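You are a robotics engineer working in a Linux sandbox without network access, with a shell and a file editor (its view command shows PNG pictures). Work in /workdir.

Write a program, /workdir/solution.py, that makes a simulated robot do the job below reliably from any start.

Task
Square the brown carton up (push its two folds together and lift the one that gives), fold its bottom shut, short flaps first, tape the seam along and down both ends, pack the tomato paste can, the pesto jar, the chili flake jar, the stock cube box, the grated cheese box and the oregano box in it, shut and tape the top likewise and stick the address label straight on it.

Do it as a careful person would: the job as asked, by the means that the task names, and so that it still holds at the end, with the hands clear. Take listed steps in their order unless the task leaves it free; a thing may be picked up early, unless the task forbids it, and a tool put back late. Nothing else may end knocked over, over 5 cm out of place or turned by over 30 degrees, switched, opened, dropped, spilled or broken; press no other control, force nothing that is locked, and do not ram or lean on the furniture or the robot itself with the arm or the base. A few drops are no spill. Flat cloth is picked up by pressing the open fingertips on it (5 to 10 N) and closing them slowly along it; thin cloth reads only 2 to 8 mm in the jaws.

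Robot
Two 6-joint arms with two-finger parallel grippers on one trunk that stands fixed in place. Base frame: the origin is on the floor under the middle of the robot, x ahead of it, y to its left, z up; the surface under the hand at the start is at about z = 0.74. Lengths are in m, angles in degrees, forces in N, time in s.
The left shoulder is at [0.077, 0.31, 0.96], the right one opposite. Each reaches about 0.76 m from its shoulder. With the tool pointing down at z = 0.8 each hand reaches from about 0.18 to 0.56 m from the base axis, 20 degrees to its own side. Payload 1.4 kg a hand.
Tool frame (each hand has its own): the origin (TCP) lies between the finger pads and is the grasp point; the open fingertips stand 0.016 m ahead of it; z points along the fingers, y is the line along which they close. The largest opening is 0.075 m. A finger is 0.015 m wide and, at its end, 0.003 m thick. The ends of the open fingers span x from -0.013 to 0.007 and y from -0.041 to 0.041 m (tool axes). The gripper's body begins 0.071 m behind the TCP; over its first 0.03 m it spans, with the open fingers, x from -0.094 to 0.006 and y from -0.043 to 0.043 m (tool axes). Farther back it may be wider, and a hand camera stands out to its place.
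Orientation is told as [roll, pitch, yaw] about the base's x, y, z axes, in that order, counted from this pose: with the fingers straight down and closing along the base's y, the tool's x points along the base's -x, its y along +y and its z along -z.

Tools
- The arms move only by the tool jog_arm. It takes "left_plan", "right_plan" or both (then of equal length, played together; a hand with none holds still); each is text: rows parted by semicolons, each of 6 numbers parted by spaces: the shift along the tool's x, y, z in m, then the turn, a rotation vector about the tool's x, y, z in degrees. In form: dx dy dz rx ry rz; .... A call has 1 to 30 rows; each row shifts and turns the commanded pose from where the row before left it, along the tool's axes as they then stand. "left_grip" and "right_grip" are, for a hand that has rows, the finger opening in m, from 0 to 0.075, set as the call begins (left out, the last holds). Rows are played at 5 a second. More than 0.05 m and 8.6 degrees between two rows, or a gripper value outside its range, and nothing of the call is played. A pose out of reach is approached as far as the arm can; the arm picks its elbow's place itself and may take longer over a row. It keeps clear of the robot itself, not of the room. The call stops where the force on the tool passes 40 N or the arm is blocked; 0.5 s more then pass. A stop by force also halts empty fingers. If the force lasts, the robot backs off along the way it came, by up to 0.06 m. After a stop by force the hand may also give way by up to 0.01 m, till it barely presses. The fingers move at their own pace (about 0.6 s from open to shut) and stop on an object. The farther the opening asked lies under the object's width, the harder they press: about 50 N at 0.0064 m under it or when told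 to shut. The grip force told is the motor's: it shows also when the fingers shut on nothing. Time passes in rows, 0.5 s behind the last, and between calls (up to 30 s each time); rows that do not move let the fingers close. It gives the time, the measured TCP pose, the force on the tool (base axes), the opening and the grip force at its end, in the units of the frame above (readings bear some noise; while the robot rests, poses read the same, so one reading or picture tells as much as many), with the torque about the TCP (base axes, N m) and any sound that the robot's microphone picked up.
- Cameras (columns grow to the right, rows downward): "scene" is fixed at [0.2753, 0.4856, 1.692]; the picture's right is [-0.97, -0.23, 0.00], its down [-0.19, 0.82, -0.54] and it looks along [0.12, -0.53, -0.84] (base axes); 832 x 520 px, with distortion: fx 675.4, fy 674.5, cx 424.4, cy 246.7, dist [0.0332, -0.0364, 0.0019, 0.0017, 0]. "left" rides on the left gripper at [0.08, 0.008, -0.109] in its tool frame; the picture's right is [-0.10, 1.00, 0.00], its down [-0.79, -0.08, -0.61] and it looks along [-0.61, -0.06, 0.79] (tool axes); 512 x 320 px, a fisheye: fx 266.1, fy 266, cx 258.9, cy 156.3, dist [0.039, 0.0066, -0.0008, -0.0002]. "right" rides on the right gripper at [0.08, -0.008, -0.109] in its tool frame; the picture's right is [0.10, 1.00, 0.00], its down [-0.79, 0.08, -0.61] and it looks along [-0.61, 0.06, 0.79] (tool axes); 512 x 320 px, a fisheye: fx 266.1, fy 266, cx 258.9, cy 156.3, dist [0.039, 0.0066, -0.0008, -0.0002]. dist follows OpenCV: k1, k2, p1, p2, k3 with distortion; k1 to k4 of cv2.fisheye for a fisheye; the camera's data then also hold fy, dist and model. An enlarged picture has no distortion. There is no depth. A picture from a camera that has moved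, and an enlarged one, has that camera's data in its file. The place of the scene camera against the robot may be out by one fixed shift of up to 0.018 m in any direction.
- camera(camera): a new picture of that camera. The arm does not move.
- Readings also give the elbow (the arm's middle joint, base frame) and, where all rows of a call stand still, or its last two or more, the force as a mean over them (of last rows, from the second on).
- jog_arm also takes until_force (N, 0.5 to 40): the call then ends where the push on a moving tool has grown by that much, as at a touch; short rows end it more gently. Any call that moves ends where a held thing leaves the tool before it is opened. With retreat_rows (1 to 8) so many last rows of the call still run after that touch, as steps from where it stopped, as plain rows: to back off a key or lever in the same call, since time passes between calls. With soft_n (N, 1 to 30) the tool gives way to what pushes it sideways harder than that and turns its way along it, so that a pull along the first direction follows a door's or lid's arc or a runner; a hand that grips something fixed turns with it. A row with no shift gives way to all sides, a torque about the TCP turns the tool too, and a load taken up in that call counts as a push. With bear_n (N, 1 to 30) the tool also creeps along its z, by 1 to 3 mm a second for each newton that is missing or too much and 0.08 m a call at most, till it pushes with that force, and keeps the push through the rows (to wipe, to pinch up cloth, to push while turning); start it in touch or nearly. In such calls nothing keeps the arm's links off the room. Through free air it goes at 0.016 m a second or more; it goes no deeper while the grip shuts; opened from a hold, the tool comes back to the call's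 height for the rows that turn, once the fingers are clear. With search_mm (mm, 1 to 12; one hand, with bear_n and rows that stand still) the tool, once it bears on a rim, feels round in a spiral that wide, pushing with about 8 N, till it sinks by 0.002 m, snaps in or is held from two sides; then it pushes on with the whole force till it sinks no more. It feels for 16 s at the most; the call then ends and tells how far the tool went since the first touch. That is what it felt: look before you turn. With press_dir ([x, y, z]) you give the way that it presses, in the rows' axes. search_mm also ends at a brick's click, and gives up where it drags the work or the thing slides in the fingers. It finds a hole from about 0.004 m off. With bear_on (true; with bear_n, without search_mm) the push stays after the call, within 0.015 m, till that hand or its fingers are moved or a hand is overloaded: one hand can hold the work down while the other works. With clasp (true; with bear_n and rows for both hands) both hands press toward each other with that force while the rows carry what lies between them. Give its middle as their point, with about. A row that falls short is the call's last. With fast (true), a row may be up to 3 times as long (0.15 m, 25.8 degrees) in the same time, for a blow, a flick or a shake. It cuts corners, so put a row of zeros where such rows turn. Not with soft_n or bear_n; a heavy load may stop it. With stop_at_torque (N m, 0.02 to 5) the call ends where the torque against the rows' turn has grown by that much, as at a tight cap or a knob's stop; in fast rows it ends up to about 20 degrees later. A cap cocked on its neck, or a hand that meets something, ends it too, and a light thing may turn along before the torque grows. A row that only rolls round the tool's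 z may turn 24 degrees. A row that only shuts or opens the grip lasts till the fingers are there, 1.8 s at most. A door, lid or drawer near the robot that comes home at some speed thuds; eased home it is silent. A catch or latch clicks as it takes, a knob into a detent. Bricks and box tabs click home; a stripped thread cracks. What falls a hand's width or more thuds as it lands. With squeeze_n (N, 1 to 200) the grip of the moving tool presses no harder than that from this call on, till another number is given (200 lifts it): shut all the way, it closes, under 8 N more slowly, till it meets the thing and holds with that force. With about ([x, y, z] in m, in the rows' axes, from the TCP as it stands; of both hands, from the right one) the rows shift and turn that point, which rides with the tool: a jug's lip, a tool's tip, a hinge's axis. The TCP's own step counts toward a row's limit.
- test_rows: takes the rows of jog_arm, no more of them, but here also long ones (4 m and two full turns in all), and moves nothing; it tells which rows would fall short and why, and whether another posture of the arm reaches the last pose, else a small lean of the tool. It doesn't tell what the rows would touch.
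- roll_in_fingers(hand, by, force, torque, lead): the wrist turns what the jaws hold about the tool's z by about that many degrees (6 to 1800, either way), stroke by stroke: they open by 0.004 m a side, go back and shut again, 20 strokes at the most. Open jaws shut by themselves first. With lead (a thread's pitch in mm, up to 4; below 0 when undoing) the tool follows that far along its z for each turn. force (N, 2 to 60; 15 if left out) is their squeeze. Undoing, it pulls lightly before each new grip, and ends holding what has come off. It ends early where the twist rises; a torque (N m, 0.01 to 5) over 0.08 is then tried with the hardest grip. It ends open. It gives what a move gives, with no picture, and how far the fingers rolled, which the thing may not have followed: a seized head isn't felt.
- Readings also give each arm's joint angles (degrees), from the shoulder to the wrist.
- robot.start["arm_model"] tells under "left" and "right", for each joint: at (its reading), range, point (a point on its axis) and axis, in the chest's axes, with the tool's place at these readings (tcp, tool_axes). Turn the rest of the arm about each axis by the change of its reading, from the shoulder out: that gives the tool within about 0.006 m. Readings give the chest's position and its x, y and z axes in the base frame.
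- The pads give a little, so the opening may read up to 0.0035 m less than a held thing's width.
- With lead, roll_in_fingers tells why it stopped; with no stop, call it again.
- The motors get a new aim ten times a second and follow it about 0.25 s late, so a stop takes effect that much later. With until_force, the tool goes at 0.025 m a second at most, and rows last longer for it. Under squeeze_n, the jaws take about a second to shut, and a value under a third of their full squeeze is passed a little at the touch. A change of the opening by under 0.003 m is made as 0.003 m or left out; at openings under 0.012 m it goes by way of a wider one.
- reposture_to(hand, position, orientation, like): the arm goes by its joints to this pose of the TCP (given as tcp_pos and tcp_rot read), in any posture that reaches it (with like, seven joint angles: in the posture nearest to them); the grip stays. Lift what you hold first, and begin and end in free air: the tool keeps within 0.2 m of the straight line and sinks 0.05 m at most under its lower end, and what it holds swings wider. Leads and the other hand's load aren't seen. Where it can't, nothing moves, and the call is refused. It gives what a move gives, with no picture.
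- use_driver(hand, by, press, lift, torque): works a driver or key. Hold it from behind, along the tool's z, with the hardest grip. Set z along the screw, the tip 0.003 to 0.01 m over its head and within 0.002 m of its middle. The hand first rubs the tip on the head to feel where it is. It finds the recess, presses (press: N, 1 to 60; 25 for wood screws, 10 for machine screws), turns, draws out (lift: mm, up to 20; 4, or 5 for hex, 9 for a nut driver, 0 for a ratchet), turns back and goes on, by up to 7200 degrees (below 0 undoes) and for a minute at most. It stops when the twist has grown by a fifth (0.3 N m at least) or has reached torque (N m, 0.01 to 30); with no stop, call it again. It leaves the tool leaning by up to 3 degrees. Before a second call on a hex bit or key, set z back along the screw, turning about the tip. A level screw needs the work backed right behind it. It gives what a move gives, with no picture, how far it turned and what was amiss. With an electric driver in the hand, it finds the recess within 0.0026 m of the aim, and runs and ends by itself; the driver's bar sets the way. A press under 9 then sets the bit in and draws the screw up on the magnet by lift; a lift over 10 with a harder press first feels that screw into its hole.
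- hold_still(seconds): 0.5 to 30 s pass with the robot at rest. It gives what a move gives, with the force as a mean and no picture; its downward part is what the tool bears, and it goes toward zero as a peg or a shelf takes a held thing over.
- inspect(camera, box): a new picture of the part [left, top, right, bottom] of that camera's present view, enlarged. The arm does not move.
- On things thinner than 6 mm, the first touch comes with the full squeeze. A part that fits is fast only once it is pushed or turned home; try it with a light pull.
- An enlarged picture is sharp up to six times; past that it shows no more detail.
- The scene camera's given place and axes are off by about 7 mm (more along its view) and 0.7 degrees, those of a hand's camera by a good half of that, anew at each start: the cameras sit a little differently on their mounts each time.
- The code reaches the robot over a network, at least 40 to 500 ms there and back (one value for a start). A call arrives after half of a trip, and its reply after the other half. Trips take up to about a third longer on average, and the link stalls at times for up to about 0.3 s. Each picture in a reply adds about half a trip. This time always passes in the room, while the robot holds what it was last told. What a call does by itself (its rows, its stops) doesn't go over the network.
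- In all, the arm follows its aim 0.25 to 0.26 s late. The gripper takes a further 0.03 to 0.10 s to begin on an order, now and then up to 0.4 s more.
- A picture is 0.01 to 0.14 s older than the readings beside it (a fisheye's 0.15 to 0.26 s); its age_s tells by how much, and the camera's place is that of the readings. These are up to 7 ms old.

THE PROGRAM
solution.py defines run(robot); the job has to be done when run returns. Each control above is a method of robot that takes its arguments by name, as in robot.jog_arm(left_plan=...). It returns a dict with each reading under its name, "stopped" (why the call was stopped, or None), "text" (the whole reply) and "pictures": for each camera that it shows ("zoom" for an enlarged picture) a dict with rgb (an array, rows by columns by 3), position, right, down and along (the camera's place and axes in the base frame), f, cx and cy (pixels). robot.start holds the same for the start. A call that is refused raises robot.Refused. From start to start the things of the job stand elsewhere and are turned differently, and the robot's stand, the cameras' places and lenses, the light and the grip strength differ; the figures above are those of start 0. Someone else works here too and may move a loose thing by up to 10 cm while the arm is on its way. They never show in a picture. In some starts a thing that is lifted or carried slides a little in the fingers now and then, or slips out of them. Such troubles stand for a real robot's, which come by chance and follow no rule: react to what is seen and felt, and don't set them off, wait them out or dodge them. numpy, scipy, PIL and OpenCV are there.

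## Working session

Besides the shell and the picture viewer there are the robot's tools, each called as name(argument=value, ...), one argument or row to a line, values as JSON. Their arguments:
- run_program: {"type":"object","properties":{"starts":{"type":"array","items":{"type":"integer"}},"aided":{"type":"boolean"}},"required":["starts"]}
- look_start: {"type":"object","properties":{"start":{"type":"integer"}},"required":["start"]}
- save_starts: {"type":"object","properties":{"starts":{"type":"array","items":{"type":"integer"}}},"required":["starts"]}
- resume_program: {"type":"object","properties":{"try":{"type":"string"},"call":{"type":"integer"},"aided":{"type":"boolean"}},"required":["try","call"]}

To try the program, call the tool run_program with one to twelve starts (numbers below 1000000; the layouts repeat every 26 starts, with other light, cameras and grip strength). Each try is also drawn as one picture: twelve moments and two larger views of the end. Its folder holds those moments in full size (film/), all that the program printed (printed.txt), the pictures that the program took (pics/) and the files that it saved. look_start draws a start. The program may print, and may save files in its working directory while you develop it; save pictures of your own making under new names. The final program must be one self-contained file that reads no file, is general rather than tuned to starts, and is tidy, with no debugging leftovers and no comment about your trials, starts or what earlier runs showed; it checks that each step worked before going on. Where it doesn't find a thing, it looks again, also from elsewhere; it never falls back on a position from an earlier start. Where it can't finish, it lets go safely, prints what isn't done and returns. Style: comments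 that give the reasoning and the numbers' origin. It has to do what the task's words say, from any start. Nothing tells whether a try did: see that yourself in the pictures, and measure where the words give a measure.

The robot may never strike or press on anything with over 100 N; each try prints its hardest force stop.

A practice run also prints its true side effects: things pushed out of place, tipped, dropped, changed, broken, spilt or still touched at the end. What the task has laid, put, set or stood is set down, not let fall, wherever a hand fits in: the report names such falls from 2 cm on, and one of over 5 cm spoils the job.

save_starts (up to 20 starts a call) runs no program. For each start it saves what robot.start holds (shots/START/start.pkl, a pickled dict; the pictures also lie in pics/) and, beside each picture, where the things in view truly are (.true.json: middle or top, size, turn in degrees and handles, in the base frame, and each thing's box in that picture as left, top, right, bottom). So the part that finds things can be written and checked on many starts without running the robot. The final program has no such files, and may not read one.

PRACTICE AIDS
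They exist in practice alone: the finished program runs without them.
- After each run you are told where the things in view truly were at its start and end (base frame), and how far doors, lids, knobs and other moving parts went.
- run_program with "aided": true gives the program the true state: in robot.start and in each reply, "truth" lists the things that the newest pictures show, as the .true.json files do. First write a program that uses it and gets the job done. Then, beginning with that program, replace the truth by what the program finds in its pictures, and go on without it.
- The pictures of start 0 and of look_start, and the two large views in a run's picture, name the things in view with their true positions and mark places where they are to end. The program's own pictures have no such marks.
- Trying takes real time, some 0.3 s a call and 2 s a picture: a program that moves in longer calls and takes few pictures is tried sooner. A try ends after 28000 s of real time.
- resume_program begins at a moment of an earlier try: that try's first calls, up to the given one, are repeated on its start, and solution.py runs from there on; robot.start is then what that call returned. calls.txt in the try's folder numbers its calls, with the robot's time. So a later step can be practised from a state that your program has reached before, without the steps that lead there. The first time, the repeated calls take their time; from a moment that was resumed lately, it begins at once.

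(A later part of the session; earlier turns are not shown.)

```bash
cd /workdir && cat src/goods.py src/pack.py
```

```text
# Size (mm; no width: round), the colour of the top, and the slot in the carton: mm along and across from
# its middle, turn of the thing and lean of the hand (degrees), and the grip's shift along the thing (mm).
# Between the upright flaps the hand has only 10 mm to spare; this order and these slots are what leaves
# it most room, by a search over the models of hand, carton and goods.
GOODS = {'stock cube box': ((66, 42, 30), YELLOW, (-70, -32, 13, 35, 18)),
         'grated cheese box': ((60, 45, 58), BLUE, (-73, 30, -4, 35, 15)),
         'tomato paste can': ((53, 0, 62), METAL, (69, -42, -33, -20, 4)),
         'pesto jar': ((54, 0, 66), GREEN, (46, 30, 18, -12, 4)),
         'oregano box': ((56, 36, 50), WHITE, (4, -28, 3, 7, -4)),
         'chili flake jar': ((42, 0, 70), ORANGE, (-12, 27, -3, 6, 4))}
# The colours of the round ones in five bands from foot to lid.
BANDS = {'tomato paste can': (RED,) * 5, 'pesto jar': (OLIVE, WHITE, WHITE, OLIVE, GREEN), 'chili flake jar': (AMBER, AMBER, AMBER, RUST, AMBER)}
FLOOR = TABLE + 2 * BOARD           # inside the carton


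def half_of(name):
    return np.array(GOODS[name][0]) / 2000


def toppled(name):
    """Its half sizes in each way that it can topple.  A can or jar then counts as a box, with x towards its lid."""
    a, b, c = half_of(name)
    return [vec(a, c, b), vec(max(b, c), min(b, c), a)] if b else [vec(c, a, a)]


def rolls(name, half):
    return half_of(name)[1] == 0 and half[1] > 0


def looks(name, half, foot):
    """The top to look for.  The can's lid only mirrors the room, so it is also known by its red side."""
    (length, width, height), top = 2 * half, GOODS[name][1]
    return [part(0, 0, foot + height, length, width, top)] + [part(0, 0, foot + 0.01, length, 0, RED)] * (top == METAL)


def banded(views, name, middles, lids):
    """For a can or jar with these middles and its lid in these directions: how well the views show its colours on it, and not beside it."""
    radius, _, half = half_of(name)
    one = unit(np.cross(lids, (0.1, 0.2, 1)))
    normals = np.stack([math.cos(a) * one + math.sin(a) * np.cross(lids, one) for a in np.radians(range(0, 360, 20))], 1)
    on, beside = np.zeros((2, 2, len(middles)))

    def add(total, view, along, out, colour, weight):
        pixels = view.project((middles + along * lids)[:, None] + out * normals)
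        weight = weight * view.visible(pixels)
        total += (weight * likeness(view.sample(pixels, view.smooth), colour)).sum(1), weight.sum(1)

    for view in views:
        sight = unit(view.T[:3, 3] - middles)
        facing, end_on = (normals * sight[:, None]).sum(2), (lids * sight).sum(1)[:, None]
        if GOODS[name][1] == METAL:
            add(beside, view, half * np.sign(end_on), 0.7 * radius, RED, 0.7 * np.abs(end_on))
        else:
            add(on, view, half, 0.7 * radius, GOODS[name][1], np.maximum(end_on, 0))
        for along, colour in zip(np.linspace(-0.85, 0.85, 5) * half, BANDS[name]):
            add(on, view, along, radius, colour, np.maximum(facing, 0))
            add(beside, view, along, radius + 0.005, colour, (np.abs(facing) < 0.2) * (colour != WHITE))
        for end, colour in ((-1, BANDS[name][0]), (1, BANDS[name][-1])):
            add(beside, view, end * (half + 0.005), radius + 0.002, colour, 0.5 * (end * end_on * facing < 0))
    return on[0] / (on[1] + 10) - beside[0] / (beside[1] + 10)


def fit_bands(views, name, solid):
    """Score and solid of the can or jar that fits best near this one, upright or lying as it is."""
    T, half = solid

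    def scores(places):
        turns = np.radians(places[:, 2])
        lids = np.column_stack([np.cos(turns), np.sin(turns), 0 * turns]) if half[1] else np.tile(Z, (len(places), 1))
        return banded(views, name, np.column_stack([places[:, :2], np.full(len(places), T[2, 3])]), lids)

    score, (x, y, turn) = fittest(scores, (*T[:2, 3], 0), (0.012, 0.012, 20), 600, (1, 1, 8))
    return score, (pose((x, y, T[2, 3]), rot(Z, turn)), half)


def inside_of(solid, points):
    """How far inside a solid's outline on the table the points lie; negative outside."""
    points = np.atleast_2d(points)[:, :3]
    return -distances(np.column_stack([points, np.zeros(len(points))]), [(solid[0], solid[1] + Z)])


def in_carton(job, T):
    return job.carton.turns == 3 and inside_of(box(job.carton.middle, (WIDTH, LENGTH, 0), job.carton.place[2]), T[:3, 3]) > 0


def contents(job):
    return [(job.carton.T @ F, half) for F, half in job.packed.values()]


def resting(job, T, half):
    """A solid at the place of T: on the board, on the table, or on the carton's floor."""
    beside = 'goods board' in job.things and inside_of(job.things['goods board'], T[:3, 3]) < 0
    foot = FLOOR if in_carton(job, T) else TABLE if beside else BOARD_TOP
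    return shifted(T, (foot + half[2] - T[2, 3]) * Z), half


def locate(job, name, views, low, high, taken):
    """Score and solid of the likeliest way in which the thing rests there.  Unless something fell, that is upright."""
    def fit(half, foot, low, high, taken=()):
        parts = looks(name, half, foot)
        score, T = find(views, parts, low, high, range(0, 180 if half[1] else 1, 10), taken)
        T, half = resting(job, refine(views, parts[:1], T)[0], half)
        return score, (shifted(T, (foot - FLOOR) * Z * (foot > BOARD_TOP)), half)

    best, ways = fit(half_of(name), BOARD_TOP, low, high, taken), (half_of(name), *toppled(name))
    if best[0] < 0.45 and 'goods board' in job.things:
        best = max(best, fit(half_of(name), TABLE, low, high, taken), key=first)
    if job.fall is not None or best[0] < (0.2 if name in BANDS else 0.35) or name in job.things and np.any(job.things[name][1] != half_of(name)):
        # In the carton it may lie on one of the goods that are packed.
        tops = [(T, FLOOR + 2 * below[2]) for T, below in contents(job) if job.taken and job.taken[0] == name]
        if name in BANDS:
            grid = Grid(low, high, 0.004)
            colour = cv2.GaussianBlur(evidence(views, grid, BOARD_TOP + 0.03, BANDS[name][-1])[2], (0, 0), 3)
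            peaks = (colour == cv2.dilate(colour, np.ones((15, 15)))) & grid.clear_of(taken)
            guesses = [resting(job, pose((*spot, 0)), half) for spot in grid.xy[peaks][np.argsort(-colour[peaks])[:3]] for half in ways]
            guesses += [(pose((*T[:2, 3], foot + half[2])), half) for T, foot in tops for half in ways]
            fits = [fit_bands(views, name, guess) for guess in guesses]
            trace('note', job, 'bands', name[:5], [float(f[0]) for f in fits])  #D
            score, (T, half) = best = max(fits, key=first)
            if not rolls(name, half):
                best = score, fit(half, T[2, 3] - half[2], T[:2, 3] - 0.012, T[:2, 3] + 0.012)[1]
        else:
            others = [fit(half, foot, low, high, taken) for half in ways[1:] for foot in (BOARD_TOP, TABLE)]
            others += [fit(half, foot, T[:2, 3] - 0.03, T[:2, 3] + 0.03) for T, foot in tops for half in ways]
            trace('note', job, 'locate', name[:5], float(best[0]), [float(o[0]) for o in others])  #D
            best = max(best, *((0.85 * score, solid) for score, solid in others), key=first)
    trace('found', job, name, best[0], best[1][0])  #D
    return best


def find_goods(job, views, low, high):
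    """The goods that are not yet packed; the pale ones last, when the others' places are ruled out."""
    taken = contents(job)
    for name in sorted(set(GOODS) - set(job.packed), key=lambda n: (GOODS[n][1] == WHITE, GOODS[n][1] == METAL, n)):
        job.things[name] = job.search(LEFT, name, views, area(low, high, TABLE + 0.05), lambda: locate(job, name, views, low, high, taken), 0.25)
        taken.append(job.things[name])
    # A heap of blue cloth lies somewhere behind the board.  It is about 0.22 wide and 0.08 high.
    grid = Grid((0.25, 0.2), (0.9, 0.8), 0.01)
    blue = cv2.erode(evidence(views, grid, TABLE + 0.03, CLOTH)[2], None) > 0.4
    if blue.sum() > 15:
        job.things['cloth'] = pose((*grid.xy[blue].mean(0), TABLE + 0.04)), vec(0.11, 0, 0.04)


def look_at_goods(job):
    """Find them anew, up to 0.12 m from where they were or 0.2 m from where one fell."""
    places = np.array([job.things[name][0][:2, 3] for name in GOODS if name not in job.packed])
    low, high = places.min(0) - 0.12, places.max(0) + 0.12
    views = job.look(LEFT, area(low, high, TABLE + 0.05), 3, (0, -0.2, -1))
    if job.fall is not None:
        middle = job.carton.middle[:2]
        views += job.look(LEFT, area(middle - (0.07, 0.1), middle + (0.07, 0.1), FLOOR + 0.04), 2, distance=0.33)
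        views += job.look(LEFT, area(job.fall - 0.15, job.fall + 0.15, TABLE + 0.03), 2, earlier=views)
        low, high = np.min([low, job.fall - 0.2, middle - 0.13], 0), np.max([high, job.fall + 0.2, middle + 0.13], 0)
    trace('goods', job, views, low, high)  #D
    find_goods(job, views, np.maximum(low, (job.table_edge, -1)), high)


def glance(views, name, solid, reach):
    T, half = solid
    if rolls(name, half):
        score, (found, _) = fit_bands(views, name, solid)
        trace('glance', None, 'roll', score, found[:3, 3] - T[:3, 3])  #D
        return found if score > 0.25 and np.linalg.norm(found[:3, 3] - T[:3, 3]) < 1.5 * reach else None
    return confirm(views, looks(name, half, T[2, 3] - half[2]), T, reach, range(-10, 11, 5) if half[1] else (0,))


def grip_on(solid, azimuth, lean, offset=0.0, depth=0.005):
    T, half = solid
    R = rot(Z, azimuth)
    return pose(T[:3, 3] + (half[2] - depth) * Z + offset * R[:, 0], R @ rot(Y, lean) @ np.diag([1.0, -1.0, -1.0]))


def grips_on(solid, leans, offset=0.0, every=180, depth=0.005):
    return [grip_on(solid, yaw_of(solid[0]) + a, lean, offset, depth) for a in range(0, 360, every if solid[1][1] else 15) for lean in leans]


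def plain_grips(name):
    def grips(solid):
        if rolls(name, solid[1]):
            return grips_on(solid, range(-20, 41, 10), depth=solid[1][2] - 0.004)
        return grips_on(solid, range(-20, 46, 5), 0.004, 90)

    return grips


def grips_to_right(solid):
    """Grips on a lying can or jar, from the side of its lid, with which the hand clears the table both now and upright."""
    return [grip_on(solid, yaw_of(solid[0]) + 180 * (lean < 0), lean, math.copysign(0.014, lean), solid[1][2] - 0.002)
            for lean in (50, 46, 42, -26, -31)]


def slot(carton, name, half, change=(0, 0, 0, 0)):
    """The thing in its slot, and the tool's pose on it."""
    along, across, yaw, lean, offset = GOODS[name][2]
    Q = rot(Z, carton.place[2] + 90)
    yaw += carton.place[2] + 90 + change[2]
    solid = pose(vec(*carton.place[:2], FLOOR + half[2]) + Q @ vec(along / 1000 + change[0], across / 1000 + change[1], 0), rot(Z, yaw)), half
    return solid, grip_on(solid, yaw, lean + change[3], offset / 1000)


def width_in(solid, T):
    """What the jaws of a tool at T close on."""
    F, half = solid
    return 2 * half[0] if half[1] == 0 else 2 * np.abs(T[:3, 1] @ F[:3, :3]) @ half


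def in_the_way(job, *but):
    """All that a hand has to keep clear of, but the things named and what they stand on."""
    return TRUNK + job.others(*but, 'goods board') + [panel for i, panel in enumerate(job.carton.panels) if i % 3 != 1] + contents(job)


def best_grip(job, solid, grips, *but):
    """Cost and pose of the grip that has most room for the open fingers and for the joints; over 1 is too tight."""
    arm, solids, best = job.arms[LEFT], in_the_way(job, *but), (np.inf, None)

    def effort(T):
        # With under 5 mm to spare on each side, a finger may come down on the thing and tip it.
        return strain(arm, T) + strain(arm, shifted(T, 0.02 * Z)) + math.exp((width_in(solid, T) - 0.068) / 0.003)

    for cost, T in sorted(((effort(T), T) for T in grips), key=first):
        if cost < best[0]:
            best = min(best, (cost + crowding(arm_balls(LEFT, T, gap_for(job, solid, T)), solids), T), key=first)
    return best


def gap_for(job, solid, T):
    return min(OPEN, width_in(solid, T) + (0.012 if in_carton(job, solid[0]) else 0.022))


def take(job, name, T):
    """Grip a thing with the tool at T and lift it, unless a last look shows that it has been moved."""
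    bot, arm, solid, solids = job.bot, job.arms[LEFT], job.things[name], in_the_way(job, name)
    width, gap, deep = width_in(solid, T), gap_for(job, solid, T), in_carton(job, solid[0])
    # Coming along its fingers, the hand has the thing in full view.
    down = way_up(arm, T, gap, None, solids + [TABLE_TOP], 0.2 if deep else 0.07, 0 if deep else 0.8)[::-1]
    bot.travel({LEFT: down[0]}, job.everything() + contents(job), {LEFT: gap}, rest=2)
    seen = glance([bot.picture(LEFT)], name, solid, 0.007)
    if seen is None:
        job.doubt(name, solid[0])
    else:
        down = [shifted(F, (seen - solid[0])[:3, 3] / 2) for F in down]
    bot.move({LEFT: down[:-4]})
    bot.steer({LEFT: [Key(F) for F in down[-4:]]})
    if arm.miss()[2] > 0.009:
        bot.move({LEFT: down[::-1]})
        raise Trouble('the hand has come down on something beside the %s' % name)
    bot.move({LEFT: [arm.goal]}, {LEFT: 0.0}, rest=5, squeeze_n=25)
    trace('note', job, 'grip', 1000 * (arm.gap - width), 1000 * arm.miss())  #D
    if not arm.holds(width):
        bot.move({LEFT: [arm.goal]}, {LEFT: gap}, rest=4)
        bot.move({LEFT: down[::-1]})
        raise Trouble('the fingers did not close on the %s' % name)
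    arm.load, arm.weight = carried(skin(solid), inv(T)), (1.0, apply(inv(T), solid[0][:3, 3]))
    job.taken, job.fall = (name, T), None
    bot.move({LEFT: way_up(arm, down[-1], width, arm.load, solids + [TABLE_TOP], 0.2 if deep else 0.09)[1:]})


def put(job, name, solid, T, check=None):
    """Lower the held thing into that place, let go and come up again; `check` may call it off over the place."""
    bot, arm, width, solids = job.bot, job.arms[LEFT], width_in(solid, T), in_the_way(job, name)
    rise = 0.2 if in_carton(job, solid[0]) else 0.07
    down = way_up(arm, T, width, arm.load, solids, rise)[::-1]
    up = way_up(arm, T, width + 0.007, None, solids + [solid], rise)
    bot.travel({LEFT: down[0]}, job.around(name) + job.carton.panels + contents(job), rest=2)
    if check and not check():
        return False
    bot.move({LEFT: down[:-4]})
    bot.steer({LEFT: [Key(F) for F in down[-5:]]})
    if not arm.holds(width):
        raise Trouble('the %s has left the fingers' % name)
    trace('note', job, 'put', 1000 * (arm.gap - width), 1000 * arm.miss())  #D
    arm.load = arm.weight = job.taken = None
    job.things[name] = solid
    bot.move({LEFT: [arm.goal]}, {LEFT: width + 0.007}, rest=3)
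    bot.move({LEFT: up[1:]})
    return True


def restage(job, name, grips, wanted, spared=None):
    """Move a thing by one of the grips to where, and turned so that, the hand can take it with one of the wanted ones.

    It is kept out of the way of the hand's balls that are to be `spared`.
    """
    solid, others, upright = job.things[name], job.others(name, 'goods board') + job.carton.panels, grips is grips_to_right
    cost, T = best_grip(job, solid, grips(solid), name)
    half, held = half_of(name) if upright else solid[1], pose(NO_SHIFT, rot(Y, -90 * upright)) @ inv(solid[0]) @ T
    # The table ends about 0.35 m to the left of the board's middle: keep 0.1 m short of that.
    spots = itertools.product(job.table_edge + np.arange(0.05, 0.31, 0.025), np.arange(0.0, job.things['goods board'][0][1, 3] + 0.25, 0.025))
    best = (np.inf,)
    for x, y in sorted(spots, key=lambda spot: math.dist(spot, solid[0][:2, 3])):
        for turn in sorted(range(-150, 181, 30), key=abs):
            there = resting(job, pose((x, y, 0), rot(Z, turn) @ solid[0][:3, :3]), half)
            inside = inside_of(job.things['goods board'], skin(there))
            room = min(clearance(skin(there), others), 1 if spared is None else clearance(spared, [there]))
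            if (inside.min() > -0.004 or inside.max() < -0.01) and room > 0.025 and not in_carton(job, there[0]):
                total = best_grip(job, there, [there[0] @ held], name)[0] + abs(turn) / 900
                if total < best[0]:
                    best = min(best, (total + best_grip(job, there, wanted(there), name)[0], there), key=first)
        if best[0] < 0.4:
            break
    trace('note', job, 'restage', name, cost, best[0])  #D
    if max(cost, best[0]) > 2:
        raise Trouble('the hand finds no room to take the %s' % name)
    take(job, name, T)
    put(job, name, best[1], best[1][0] @ held)


def grip_cost(job, name, grips=None):
    """The cost of the best of those grips, or of any plain one, as the thing now rests."""
    return best_grip(job, job.things[name], (grips or plain_grips(name))(job.things[name]), name)[0]


def make_room(job, name, wanted):
    """Move the other goods that are most in the hand's way, two at most, if that makes the grip much easier."""
    solid, others = job.things[name], [other for other in GOODS if other != name and other in job.things]
    grips = wanted(solid) + plain_grips(name)(solid)
    cost = best_grip(job, solid, grips, name)[0]
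    for count in (1, 2) * bool(cost > 1.1):
        ways = [(*best_grip(job, solid, grips, name, *some), some) for some in itertools.combinations(others, count)]
        eased_cost, T, some = min(ways, key=first, default=(cost, None, ()))
        if eased_cost < min(cost - 0.4, 1.8):
            for other in sorted(some, key=lambda other: grip_cost(job, other)):
                restage(job, other, plain_grips(other), plain_grips(other), arm_balls(LEFT, T, OPEN))
            return


def make_ready(job, name, wanted):
    """Have the thing stand upright where the hand can take it with one of the wanted grips."""
    make_room(job, name, wanted)
    if rolls(name, job.things[name][1]):
        if grip_cost(job, name, grips_to_right) > 1.0:
            restage(job, name, plain_grips(name), grips_to_right)
        restage(job, name, grips_to_right, wanted)
    if grip_cost(job, name, wanted) > 1.0:
        restage(job, name, plain_grips(name), wanted)


def free_slot(job, name, half):
    """How to change the thing's slot so that the hand has most room there; by much only if something fell into it."""
    arm, carton, solids = job.arms[LEFT], job.carton, in_the_way(job, name)
    later = [slot(carton, other, half_of(other))[0] for other in GOODS if other != name and other not in job.packed]

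    def cost(change):
        there, T = slot(carton, name, half, change)
        return (crowding(arm_balls(LEFT, T, width_in(there, T) + 0.006, carried(skin(there), inv(T))), solids) + strain(arm, T)
                + sum(min(crowding(skin(there), [other]), 2) for other in later))

    def bettered(start):
        return start + least(lambda step: cost(start + step), (0.004, 0.004, 5, 4))

    change = bettered(np.zeros(4))
    trace('note', job, 'slot', cost(change))  #D
    if cost(change) > 4:
        along, across, yaw, lean, _ = GOODS[name][2]
        tries = CHANCE.uniform(-1, 1, (1500, 4)) * (0.09, 0.055, 35, 35) - (along / 1000, across / 1000, yaw, lean)
        change = min([change] + [bettered(bettered(start)) for start in sorted(tries, key=cost)[:6]], key=cost)
        trace('note', job, 'other slot', cost(change), change)  #D
    return change


def pack_next(job, carton):
    """Pack the next of the goods.  The carton has to stand where the left hand reaches all slots still empty."""
    bot, todo = job.bot, [name for name in GOODS if name not in job.packed]
    # Above the slot the hand may lean a little more to gain reach.
    yield min(job.arms[LEFT].margin(shifted(slot(carton, name, half_of(name))[1], h * Z)) + 80 * h for name in todo for h in (0, 0.045)) / 5
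    yield
    name = todo[0]
    half = half_of(name) if half_of(name)[1] == 0 else job.things[name][1]

    def wanted(solid):
        return grips_on(solid, [GOODS[name][2][3] + change[3]], GOODS[name][2][4] / 1000)

    def still_there():
        views = [bot.picture(LEFT)]
        _, share, seen = fit_carton(views, job.carton, 0.01, 1.0)
        trace('over', job, views, share, seen)  #D
        return share > 0.45 and np.linalg.norm(seen.middle - job.carton.middle) < 0.012 and abs(seen.place[2] - job.carton.place[2]) < 3

    job.park(RIGHT)
    # What has fallen into the carton is taken up again and set down properly, unless no hand fits in there.
    if not in_carton(job, job.things[name][0]) or grip_cost(job, name) <= 2:
        change = free_slot(job, name, half)
        make_ready(job, name, wanted)
        take(job, name, best_grip(job, job.things[name], wanted(job.things[name]), name)[1])
        if not put(job, name, *slot(job.carton, name, half, change), still_there):
            job.look_at_carton()
            job.park(RIGHT)
            put(job, name, *slot(job.carton, name, half, change))
    there = job.things[name]
    seen = glance(job.look(LEFT, skin(there)[2::3, :3], distance=0.3), name, there, 0.02)
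    job.packed[name] = inv(job.carton.T) @ (there[0] if seen is None else seen), there[1]
    del job.things[name]
    job.taken = job.fall = None


def pack(job, liked):
    if not job.goods_seen:
        look_at_goods(job)
    job.goods_seen = False
    job.do(pack_next, liked)
    job.goods_seen = True
```

```bash
cd /workdir && cat src/bot.py
```

```text
class Trouble(Exception):
    """A step did not work out; the message says what was seen or felt."""


STIFFNESS = vec(400, 400, 400, 12, 12, 12)      # N m per rad, command against reading
FLEX = vec(0, 0.05, 0.03, 0.5, 0.5, 0.3)        # degrees per N m, reading against the true joint
GIVE = np.degrees(1 / STIFFNESS) + FLEX
# What calibration may find: six joint offsets (degrees); shift (m) and turn (degrees) of the whole arm,
# counted at the fingertips in a middle posture, where the readings are best; the same of the camera
# on the hand.  Means and spreads come from pictures of things whose places were known.
ERROR_MEAN = vec(0, 0.15, -0.2, 0.5, 0, 0, 0.002, 0.0014, 0.0044, 0, -0.4, 0, 0.0005, -0.002, 0.0015, -0.3, 0, 0)
ERROR_SPREAD = vec(0.5, 0.6, 0.6, 2.7, 1.5, 2.2, 0.002, 0.002, 0.0012, 0.3, 0.4, 0.1, 0.003, 0.003, 0.004, 0.35, 0.25, 0.25)
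JOINT_STEP = vec(2.5, 2.5, 2.5, 4, 4, 8)        # degrees that move the hand by about 15 mm
NO_FORCE = NO_SHIFT = np.zeros(3)


def small_pose(x):
    return pose(x[:3], from_rotvec(x[3:6]))


def read_pose(reply, hand):
    return pose(reply[hand + '_tcp_pos'], rpy_to_axes(reply[hand + '_tcp_rot']))


@functools.lru_cache(16)
def shoulder(hand, error):
    middle = pose((0.42, 0.28 * SIDE[hand], 0.88), DOWN)
    return pose(middle[:3, 3]) @ small_pose(error[6:12]) @ pose(-forward(hand, inverse(hand, middle) + error[:6])[:3, 3])


class Key:
    """A true tool pose, with the force the tool is to exert there at the point `at` (tool frame).

    Along `firm`, the normal of a surface that does not yield, that surface sets the place.
    """

    def __init__(self, T, force=NO_FORCE, at=TIP, firm=NO_FORCE):
        self.T, self.force, self.at, self.firm = T, np.asarray(force, float), np.asarray(at, float), firm

    def towards(self, other, s):
        """The way to another key, on which the point `at` goes straight."""
        R = blend(self.T, other.T, s)[:3, :3]
        point = (1 - s) * apply(self.T, other.at) + s * apply(other.T, other.at)
        return Key(pose(point - R @ other.at, R), self.force + s * (other.force - self.force), other.at)


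class Arm:
    """Turns motor readings into true poses and wished poses into motor commands."""

    def __init__(self, hand, start):
        self.hand, self.error = hand, ERROR_MEAN.copy()
        self.lens = View(start['pictures'][hand])
        self.lens.hide(carried(hand_balls(OPEN), read_pose(start, hand)))
        self.mount = inv(read_pose(start, hand)) @ self.lens.T
        self.q = self.aim = inverse(hand, read_pose(start, hand))
        self.gap = self.grip = OPEN
        self.load, self.weight = None, None     # what it holds: balls, and (newtons, place), tool frame
        self.goal = Key(self.tool())

    def bent(self):
        """The readings plus what the links yield to their weight and to the load the motors hold."""
        return self.q + FLEX * (weight_torques(self.hand, self.q) + STIFFNESS * np.radians(self.q - self.aim))

    def tool(self, q=None, error=None):
        error = self.error if error is None else error
        return shoulder(self.hand, tuple(error)) @ forward(self.hand, (self.bent() if q is None else q) + error[:6])

    def camera(self, q=None, error=None):
        error = self.error if error is None else error
        return self.tool(q, error) @ self.mount @ small_pose(error[12:])

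    def command(self, key):
        """Motor angles for a key: the soft joints are aimed beyond it by what the forces bend them."""
        q = inverse(self.hand, inv(shoulder(self.hand, tuple(self.error))) @ key.T)
        torque = jacobian(self.hand, q, apply(key.T, key.at))[:3].T @ key.force if key.force.any() else np.zeros(6)
        if self.weight:
            torque += self.weight[0] * jacobian(self.hand, q, apply(key.T, self.weight[1]))[2]
        return q - self.error[:6] - FLEX * weight_torques(self.hand, q) + GIVE * torque

    def margin(self, key):
        """Degrees left to the arm's limits; each 2 mm left to the robot's body count as one."""
        q = self.command(key if isinstance(key, Key) else Key(key))
        margin = joint_margin(q)
        if margin < 0:
            return margin
        frames, T = link_frames(self.hand, q)
        return min(margin, 500 * body_room(np.vstack([link_balls(self.hand, frames), carried(hand_balls(0.04), T)])) + 1)

    def trimmed(self, key, trim):
        """The key shifted by as much of the trim as the arm has room for."""
        options = [Key(shifted(key.T, share * trim), key.force, key.at) for share in (1, 0.75, 0.5, 0.25, 0)]
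        return next((option for option in options if self.margin(option) > 0.8), options[-1])

    def miss(self, key=None):
        """Where the tool's point is, counted from where the key wants it."""
        key = key or self.goal
        return apply(self.tool(), key.at) - apply(key.T, key.at)

    def holds(self, width):
        """Whether the fingers stand on something that wide; the pads give by up to 3.5 mm."""
        return -0.005 < self.gap - width < 0.003

    def balls(self, T=None, gap=None):
        return arm_balls(self.hand, self.goal.T if T is None else T, self.gap if gap is None else gap, self.load)


class Bot:
    """Both arms: moves given as true poses, and pictures with their true cameras."""

    def __init__(self, robot):
        self.robot, self.reply = robot, robot.start
        self.arms = {h: Arm(h, robot.start) for h in HANDS}
        self.rips = 0                           # how often tape has been heard to come off the roll
        self.gains = {camera: white_balance(View(picture)) for camera, picture in robot.start['pictures'].items()}

    def call(self, name, **arguments):
        reply = getattr(self.robot, name)(**arguments)
        self.rips += 'rip' in str(reply.get('heard'))
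        if 'left_tcp_pos' in reply:
            self.reply = reply
            for hand, arm in self.arms.items():
                arm.q, arm.gap = inverse(hand, read_pose(reply, hand)), reply[hand + '_finger_gap']
        return reply

    def picture(self, camera):
        view = View(self.call('camera', camera=camera)['pictures'][camera], self.gains[camera])
        view.hand = camera if camera in HANDS else None
        if view.hand:
            view.q = self.arms[camera].bent()
            view.T = self.arms[camera].camera()
        view.hide(np.vstack([arm.balls(arm.tool()) for arm in self.arms.values()]))
        return view

    def play(self, aims, grips=None, **options):
        """Send motor angles, one set a row; raises Trouble if the arms are stopped."""
        for hand, grip in (grips or {}).items():
            self.arms[hand].grip = grip
            options[hand + '_grip'] = grip
        for first in range(0, max(map(len, aims.values())), 30):
            for hand, rows in aims.items():
                poses = [forward(hand, q) for q in [self.arms[hand].aim] + rows[first:first + 30]]
                steps = [inv(a) @ b for a, b in zip(poses, poses[1:])]
                options[hand + '_plan'] = ';'.join('%.6f %.6f %.6f %.4f %.4f %.4f' % (*D[:3, 3], *rotvec(D[:3, :3]))
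                                                   for D in steps)
            reply = self.call('jog_arm', **options)
            stopped = reply['stopped'] or next((name for name in reply if 'out of reach' in name), None)
            for hand, rows in aims.items():
                self.arms[hand].aim = rows[first:first + 30][-1]
            if stopped:
                self.regain(*aims)
                raise Trouble(stopped)

    def regain(self, *hands):
        """After a stop the robot's command is no longer known; set it anew to where the arm stands."""
        for hand in hands:
            arm, reading = self.arms[hand], self.reply
            arm.aim = arm.q
            try:
                self.call('reposture_to', hand=hand, position=reading[hand + '_tcp_pos'],
                          orientation=reading[hand + '_tcp_rot'], like=reading[hand + '_joint angles'])
            except self.robot.Refused:
                pass
            arm.goal = Key(arm.tool())

    def follow(self, aims, grips=None, step=0.045, turn=8.0, rest=0, **options):
        """Go through motor angles by the joints, in as many rows as step (m) and turn (degrees) ask."""
        count = max(map(len, aims.values()))
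        ways = {h: [self.arms[h].aim] + q + [q[-1]] * (count - len(q)) for h, q in aims.items()}
        rows = {h: [] for h in ways}
        for i in range(count):
            n = 1
            while True:
                parts = {h: np.linspace(w[i], w[i + 1], n + 1) for h, w in ways.items()}
                worst = max(stride(forward(h, a), forward(h, b), step, turn)
                            for h, p in parts.items() for a, b in zip(p, p[1:]))
                if worst <= 1:
                    break
                n = max(n + 1, int(n * worst))
            for h in rows:
                rows[h] += list(parts[h][1:])
        self.play({h: r + r[-1:] * rest for h, r in rows.items()}, grips, **options)

    def move(self, paths, grips=None, step=0.02, turn=6.0, rest=0, **options):
        """Go straight from key to key, both hands in step."""
        count = max(map(len, paths.values()))
        keys = {h: [self.arms[h].goal] + [k if isinstance(k, Key) else Key(k) for k in p + p[-1:] * (count - len(p))]
                for h, p in paths.items()}
        aims = {h: [] for h in keys}
        for i in range(count):
            n = math.ceil(max(max(stride(k[i].T, k[i + 1].T, step, turn),
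                                  np.linalg.norm(k[i + 1].force - k[i].force) / 4, 1) for k in keys.values()) - 1e-6)
            for h, k in keys.items():
                for j in range(n):
                    key = k[i].towards(k[i + 1], (j + 1) / n)
                    if self.arms[h].margin(key) < 0.2:
                        raise Trouble('the %s hand cannot reach %s' % (h, np.round(key.T[:3, 3], 2)))
                    aims[h].append(self.arms[h].command(key))
        for h, k in keys.items():
            self.arms[h].goal = k[-1]
        self.follow(aims, grips, rest=rest, **options)

    def steer(self, paths, gain=0.8, limit=0.025, step=0.02):
        """Go key by key, and aim each beyond its place by what the ones before were missed.

        A newton more than reckoned bends a wrist by up to 5 mm at the fingertip; this takes it out again.
        """
        trims = {h: np.zeros(3) for h in paths}
        for keys in zip(*paths.values()):
            self.move({h: [self.arms[h].trimmed(k, trims[h])] for h, k in zip(paths, keys)}, step=step)
            for hand, key in zip(paths, keys):
                miss = self.arms[hand].miss(key)
                if np.linalg.norm(miss) > 0.032:
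                    raise Trouble('the %s hand is held up at %s' % (hand, np.round(apply(key.T, key.at), 2)))
                trim = trims[hand] - gain * miss
                trim -= key.firm * (key.firm @ trim)
                trims[hand] = trim * min(1.0, limit / (np.linalg.norm(trim) + 1e-9))
            trace('steer', self, paths, keys)  #D

    def travel(self, goals, obstacles, grips=None, room=0.025, rest=0):
        """Go by the joints to far poses, round the obstacles and the other arm."""
        def lacks_room(arm, grip):
            return clearance(arm.balls(gap=grip), obstacles) < min(0.015, clearance(arm.balls(), obstacles) - 0.002)

        # Fingers shut before they set out.  They open on the way, or at its end if there is no room where it begins.
        grips = grips or {}
        shutting = {h: grip for h, grip in grips.items() if grip < self.arms[h].gap - 0.02}
        late = {h: grip for h, grip in grips.items() if lacks_room(self.arms[h], grip)}
        if shutting:
            self.play({h: [self.arms[h].aim] * 2 for h in shutting}, shutting)
        if late:
            self.travel(goals, obstacles, {h: grips[h] for h in grips if h not in late}, room)
            return self.play({h: [self.arms[h].aim] * 3 for h in late}, late)
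        ways = {h: self.route(h, T, obstacles, room, grips.get(h)) for h, T in goals.items()}
        if len(goals) == 2 and not (all(ways.values()) and self.pass_each_other(ways)):
            for hand in sorted(goals, key=lambda h: ways[h] is None):
                self.travel({hand: goals[hand]}, obstacles, {h: grips[h] for h in grips if h == hand}, room, rest)
            return
        for hand, way in ways.items():
            if way is None and room > 0.015:
                return self.travel(goals, obstacles, grips, 0.012, rest)
            if way is None:
                raise Trouble('no free way for the %s hand to %s' % (hand, np.round(goals[hand][:3, 3], 2)))
        for hand, T in goals.items():
            self.arms[hand].goal = Key(T)
        self.follow({h: [self.arms[h].command(Key(T)) for T in w[1:]] for h, w in ways.items()}, grips, rest=rest)

    def pass_each_other(self, ways):
        count = max(map(len, ways.values()))
        padded = {h: w + w[-1:] * (count - len(w)) for h, w in ways.items()}
        for i in range(count - 1):
            legs = [[self.arms[h].balls(forward(h, q)) for q in np.linspace(inverse(h, w[i]), inverse(h, w[i + 1]), 12)]
                    for h, w in padded.items()]
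            if min(apart(a, b) for a, b in zip(*legs)) < 0.02:
                return False
        return True

    def route(self, hand, goal, obstacles, room, grip=None):
        """Poses to pass through, or None.  Near its ends a way may be as tight as those ends are."""
        arm, other = self.arms[hand], self.arms[OTHER[hand]].balls()
        start, gap = arm.goal.T, max(arm.gap, grip or 0)
        if arm.margin(goal) < 0.5:
            return None

        def free(T):
            balls = arm.balls(T, gap)
            return min(clearance(balls, obstacles), apart(balls, other) - 0.01, body_room(balls) + 0.015)

        ends = [(T[:3, 3], free(T)) for T in (start, goal)]

        def needed(away, there):
            # Where an end lies within an obstacle, the way has to come out quickly, or it could go through thin ones.
            return min(max(there, 0) + 0.1 * away, there + (0.5 if room > 0.015 else 0.15) * away) - 0.002

        def is_open(q):
            T = forward(hand, q)
            return free(T) >= min([room] + [needed(np.linalg.norm(T[:3, 3] - p), there) for p, there in ends])

        def grow(tree, target):
            """Lead the way that ends nearest to the target on towards it; tells whether it got there."""
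            way = min(tree, key=lambda w: np.linalg.norm((w[-1] - target) / JOINT_STEP))
            leg = joint_leg(way[-1], target)[1:]
            reached = list(itertools.takewhile(is_open, leg))
            if reached and arm.margin(forward(hand, reached[-1])) > 1:
                tree.append(way + reached[-1:])
                return len(reached) == len(leg)

        def shortest(way):
            skips = (i for i in range(len(way) - 1, 1, -1) if all(map(is_open, joint_leg(way[0], way[i]))))
            return way[:1] + shortest(way[next(skips, 1):]) if len(way) > 2 else way

        # Two trees of ways grow from the ends till they can be joined: at first each climbs to where there is
        # most room, then they branch by chance, mostly near their ends or an easy posture.
        trees = [[inverse(hand, start)]], [[inverse(hand, goal)]]
        if all(map(is_open, joint_leg(trees[0][0][0], trees[1][0][0]))):
            return [start, goal]
        climbed = [start, goal]
        for attempt in range(900):
            side = attempt % 2
            near, far = trees[side], trees[1 - side]
            if attempt < 16:
                climbed[side] = way_up(arm, climbed[side], gap, arm.load, obstacles, 0.015)[-1]
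                target = inverse(hand, climbed[side])
            else:
                around = near[CHANCE.integers(len(near))][-1] if CHANCE.random() < 0.7 else inverse(hand, parked(hand))
                target = np.clip(around + CHANCE.normal(size=6) * JOINT_STEP * CHANCE.choice((2, 6)), Q_LOW + 6, Q_HIGH - 6)
            grow(near, target)
            if grow(far, near[-1][-1]):
                way = shortest((near[-1] + far[-1][-2::-1])[::1 - 2 * side])
                return [start] + [forward(hand, q) for q in way[1:-1]] + [goal]
        return None

    def close(self, hand, gap):
        """Shut the fingers to that gap.  The jolt of a first touch may halt them; then they go on from there."""
        try:
            self.move({hand: [self.arms[hand].goal]}, {hand: gap}, rest=2)
        except Trouble:
            self.move({hand: [self.arms[hand].goal]}, {hand: gap}, rest=2)

    def wait(self, seconds):
        self.call('hold_still', seconds=seconds)


def parked(hand):
    return pose([0.3, 0.42 * SIDE[hand], 1.06], rot(Z, 10 * SIDE[hand]) @ rot(Y, -30) @ DOWN)


def stride(A, B, step, turn):
    """How many rows of that size lie between two poses."""
    D = inv(A) @ B
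    return max(np.linalg.norm(D[:3, 3]) / step, np.linalg.norm(rotvec(D[:3, :3])) / turn)


def joint_leg(a, b):
    return np.linspace(a, b, int(max(np.abs(b - a) / JOINT_STEP)) + 2)
```

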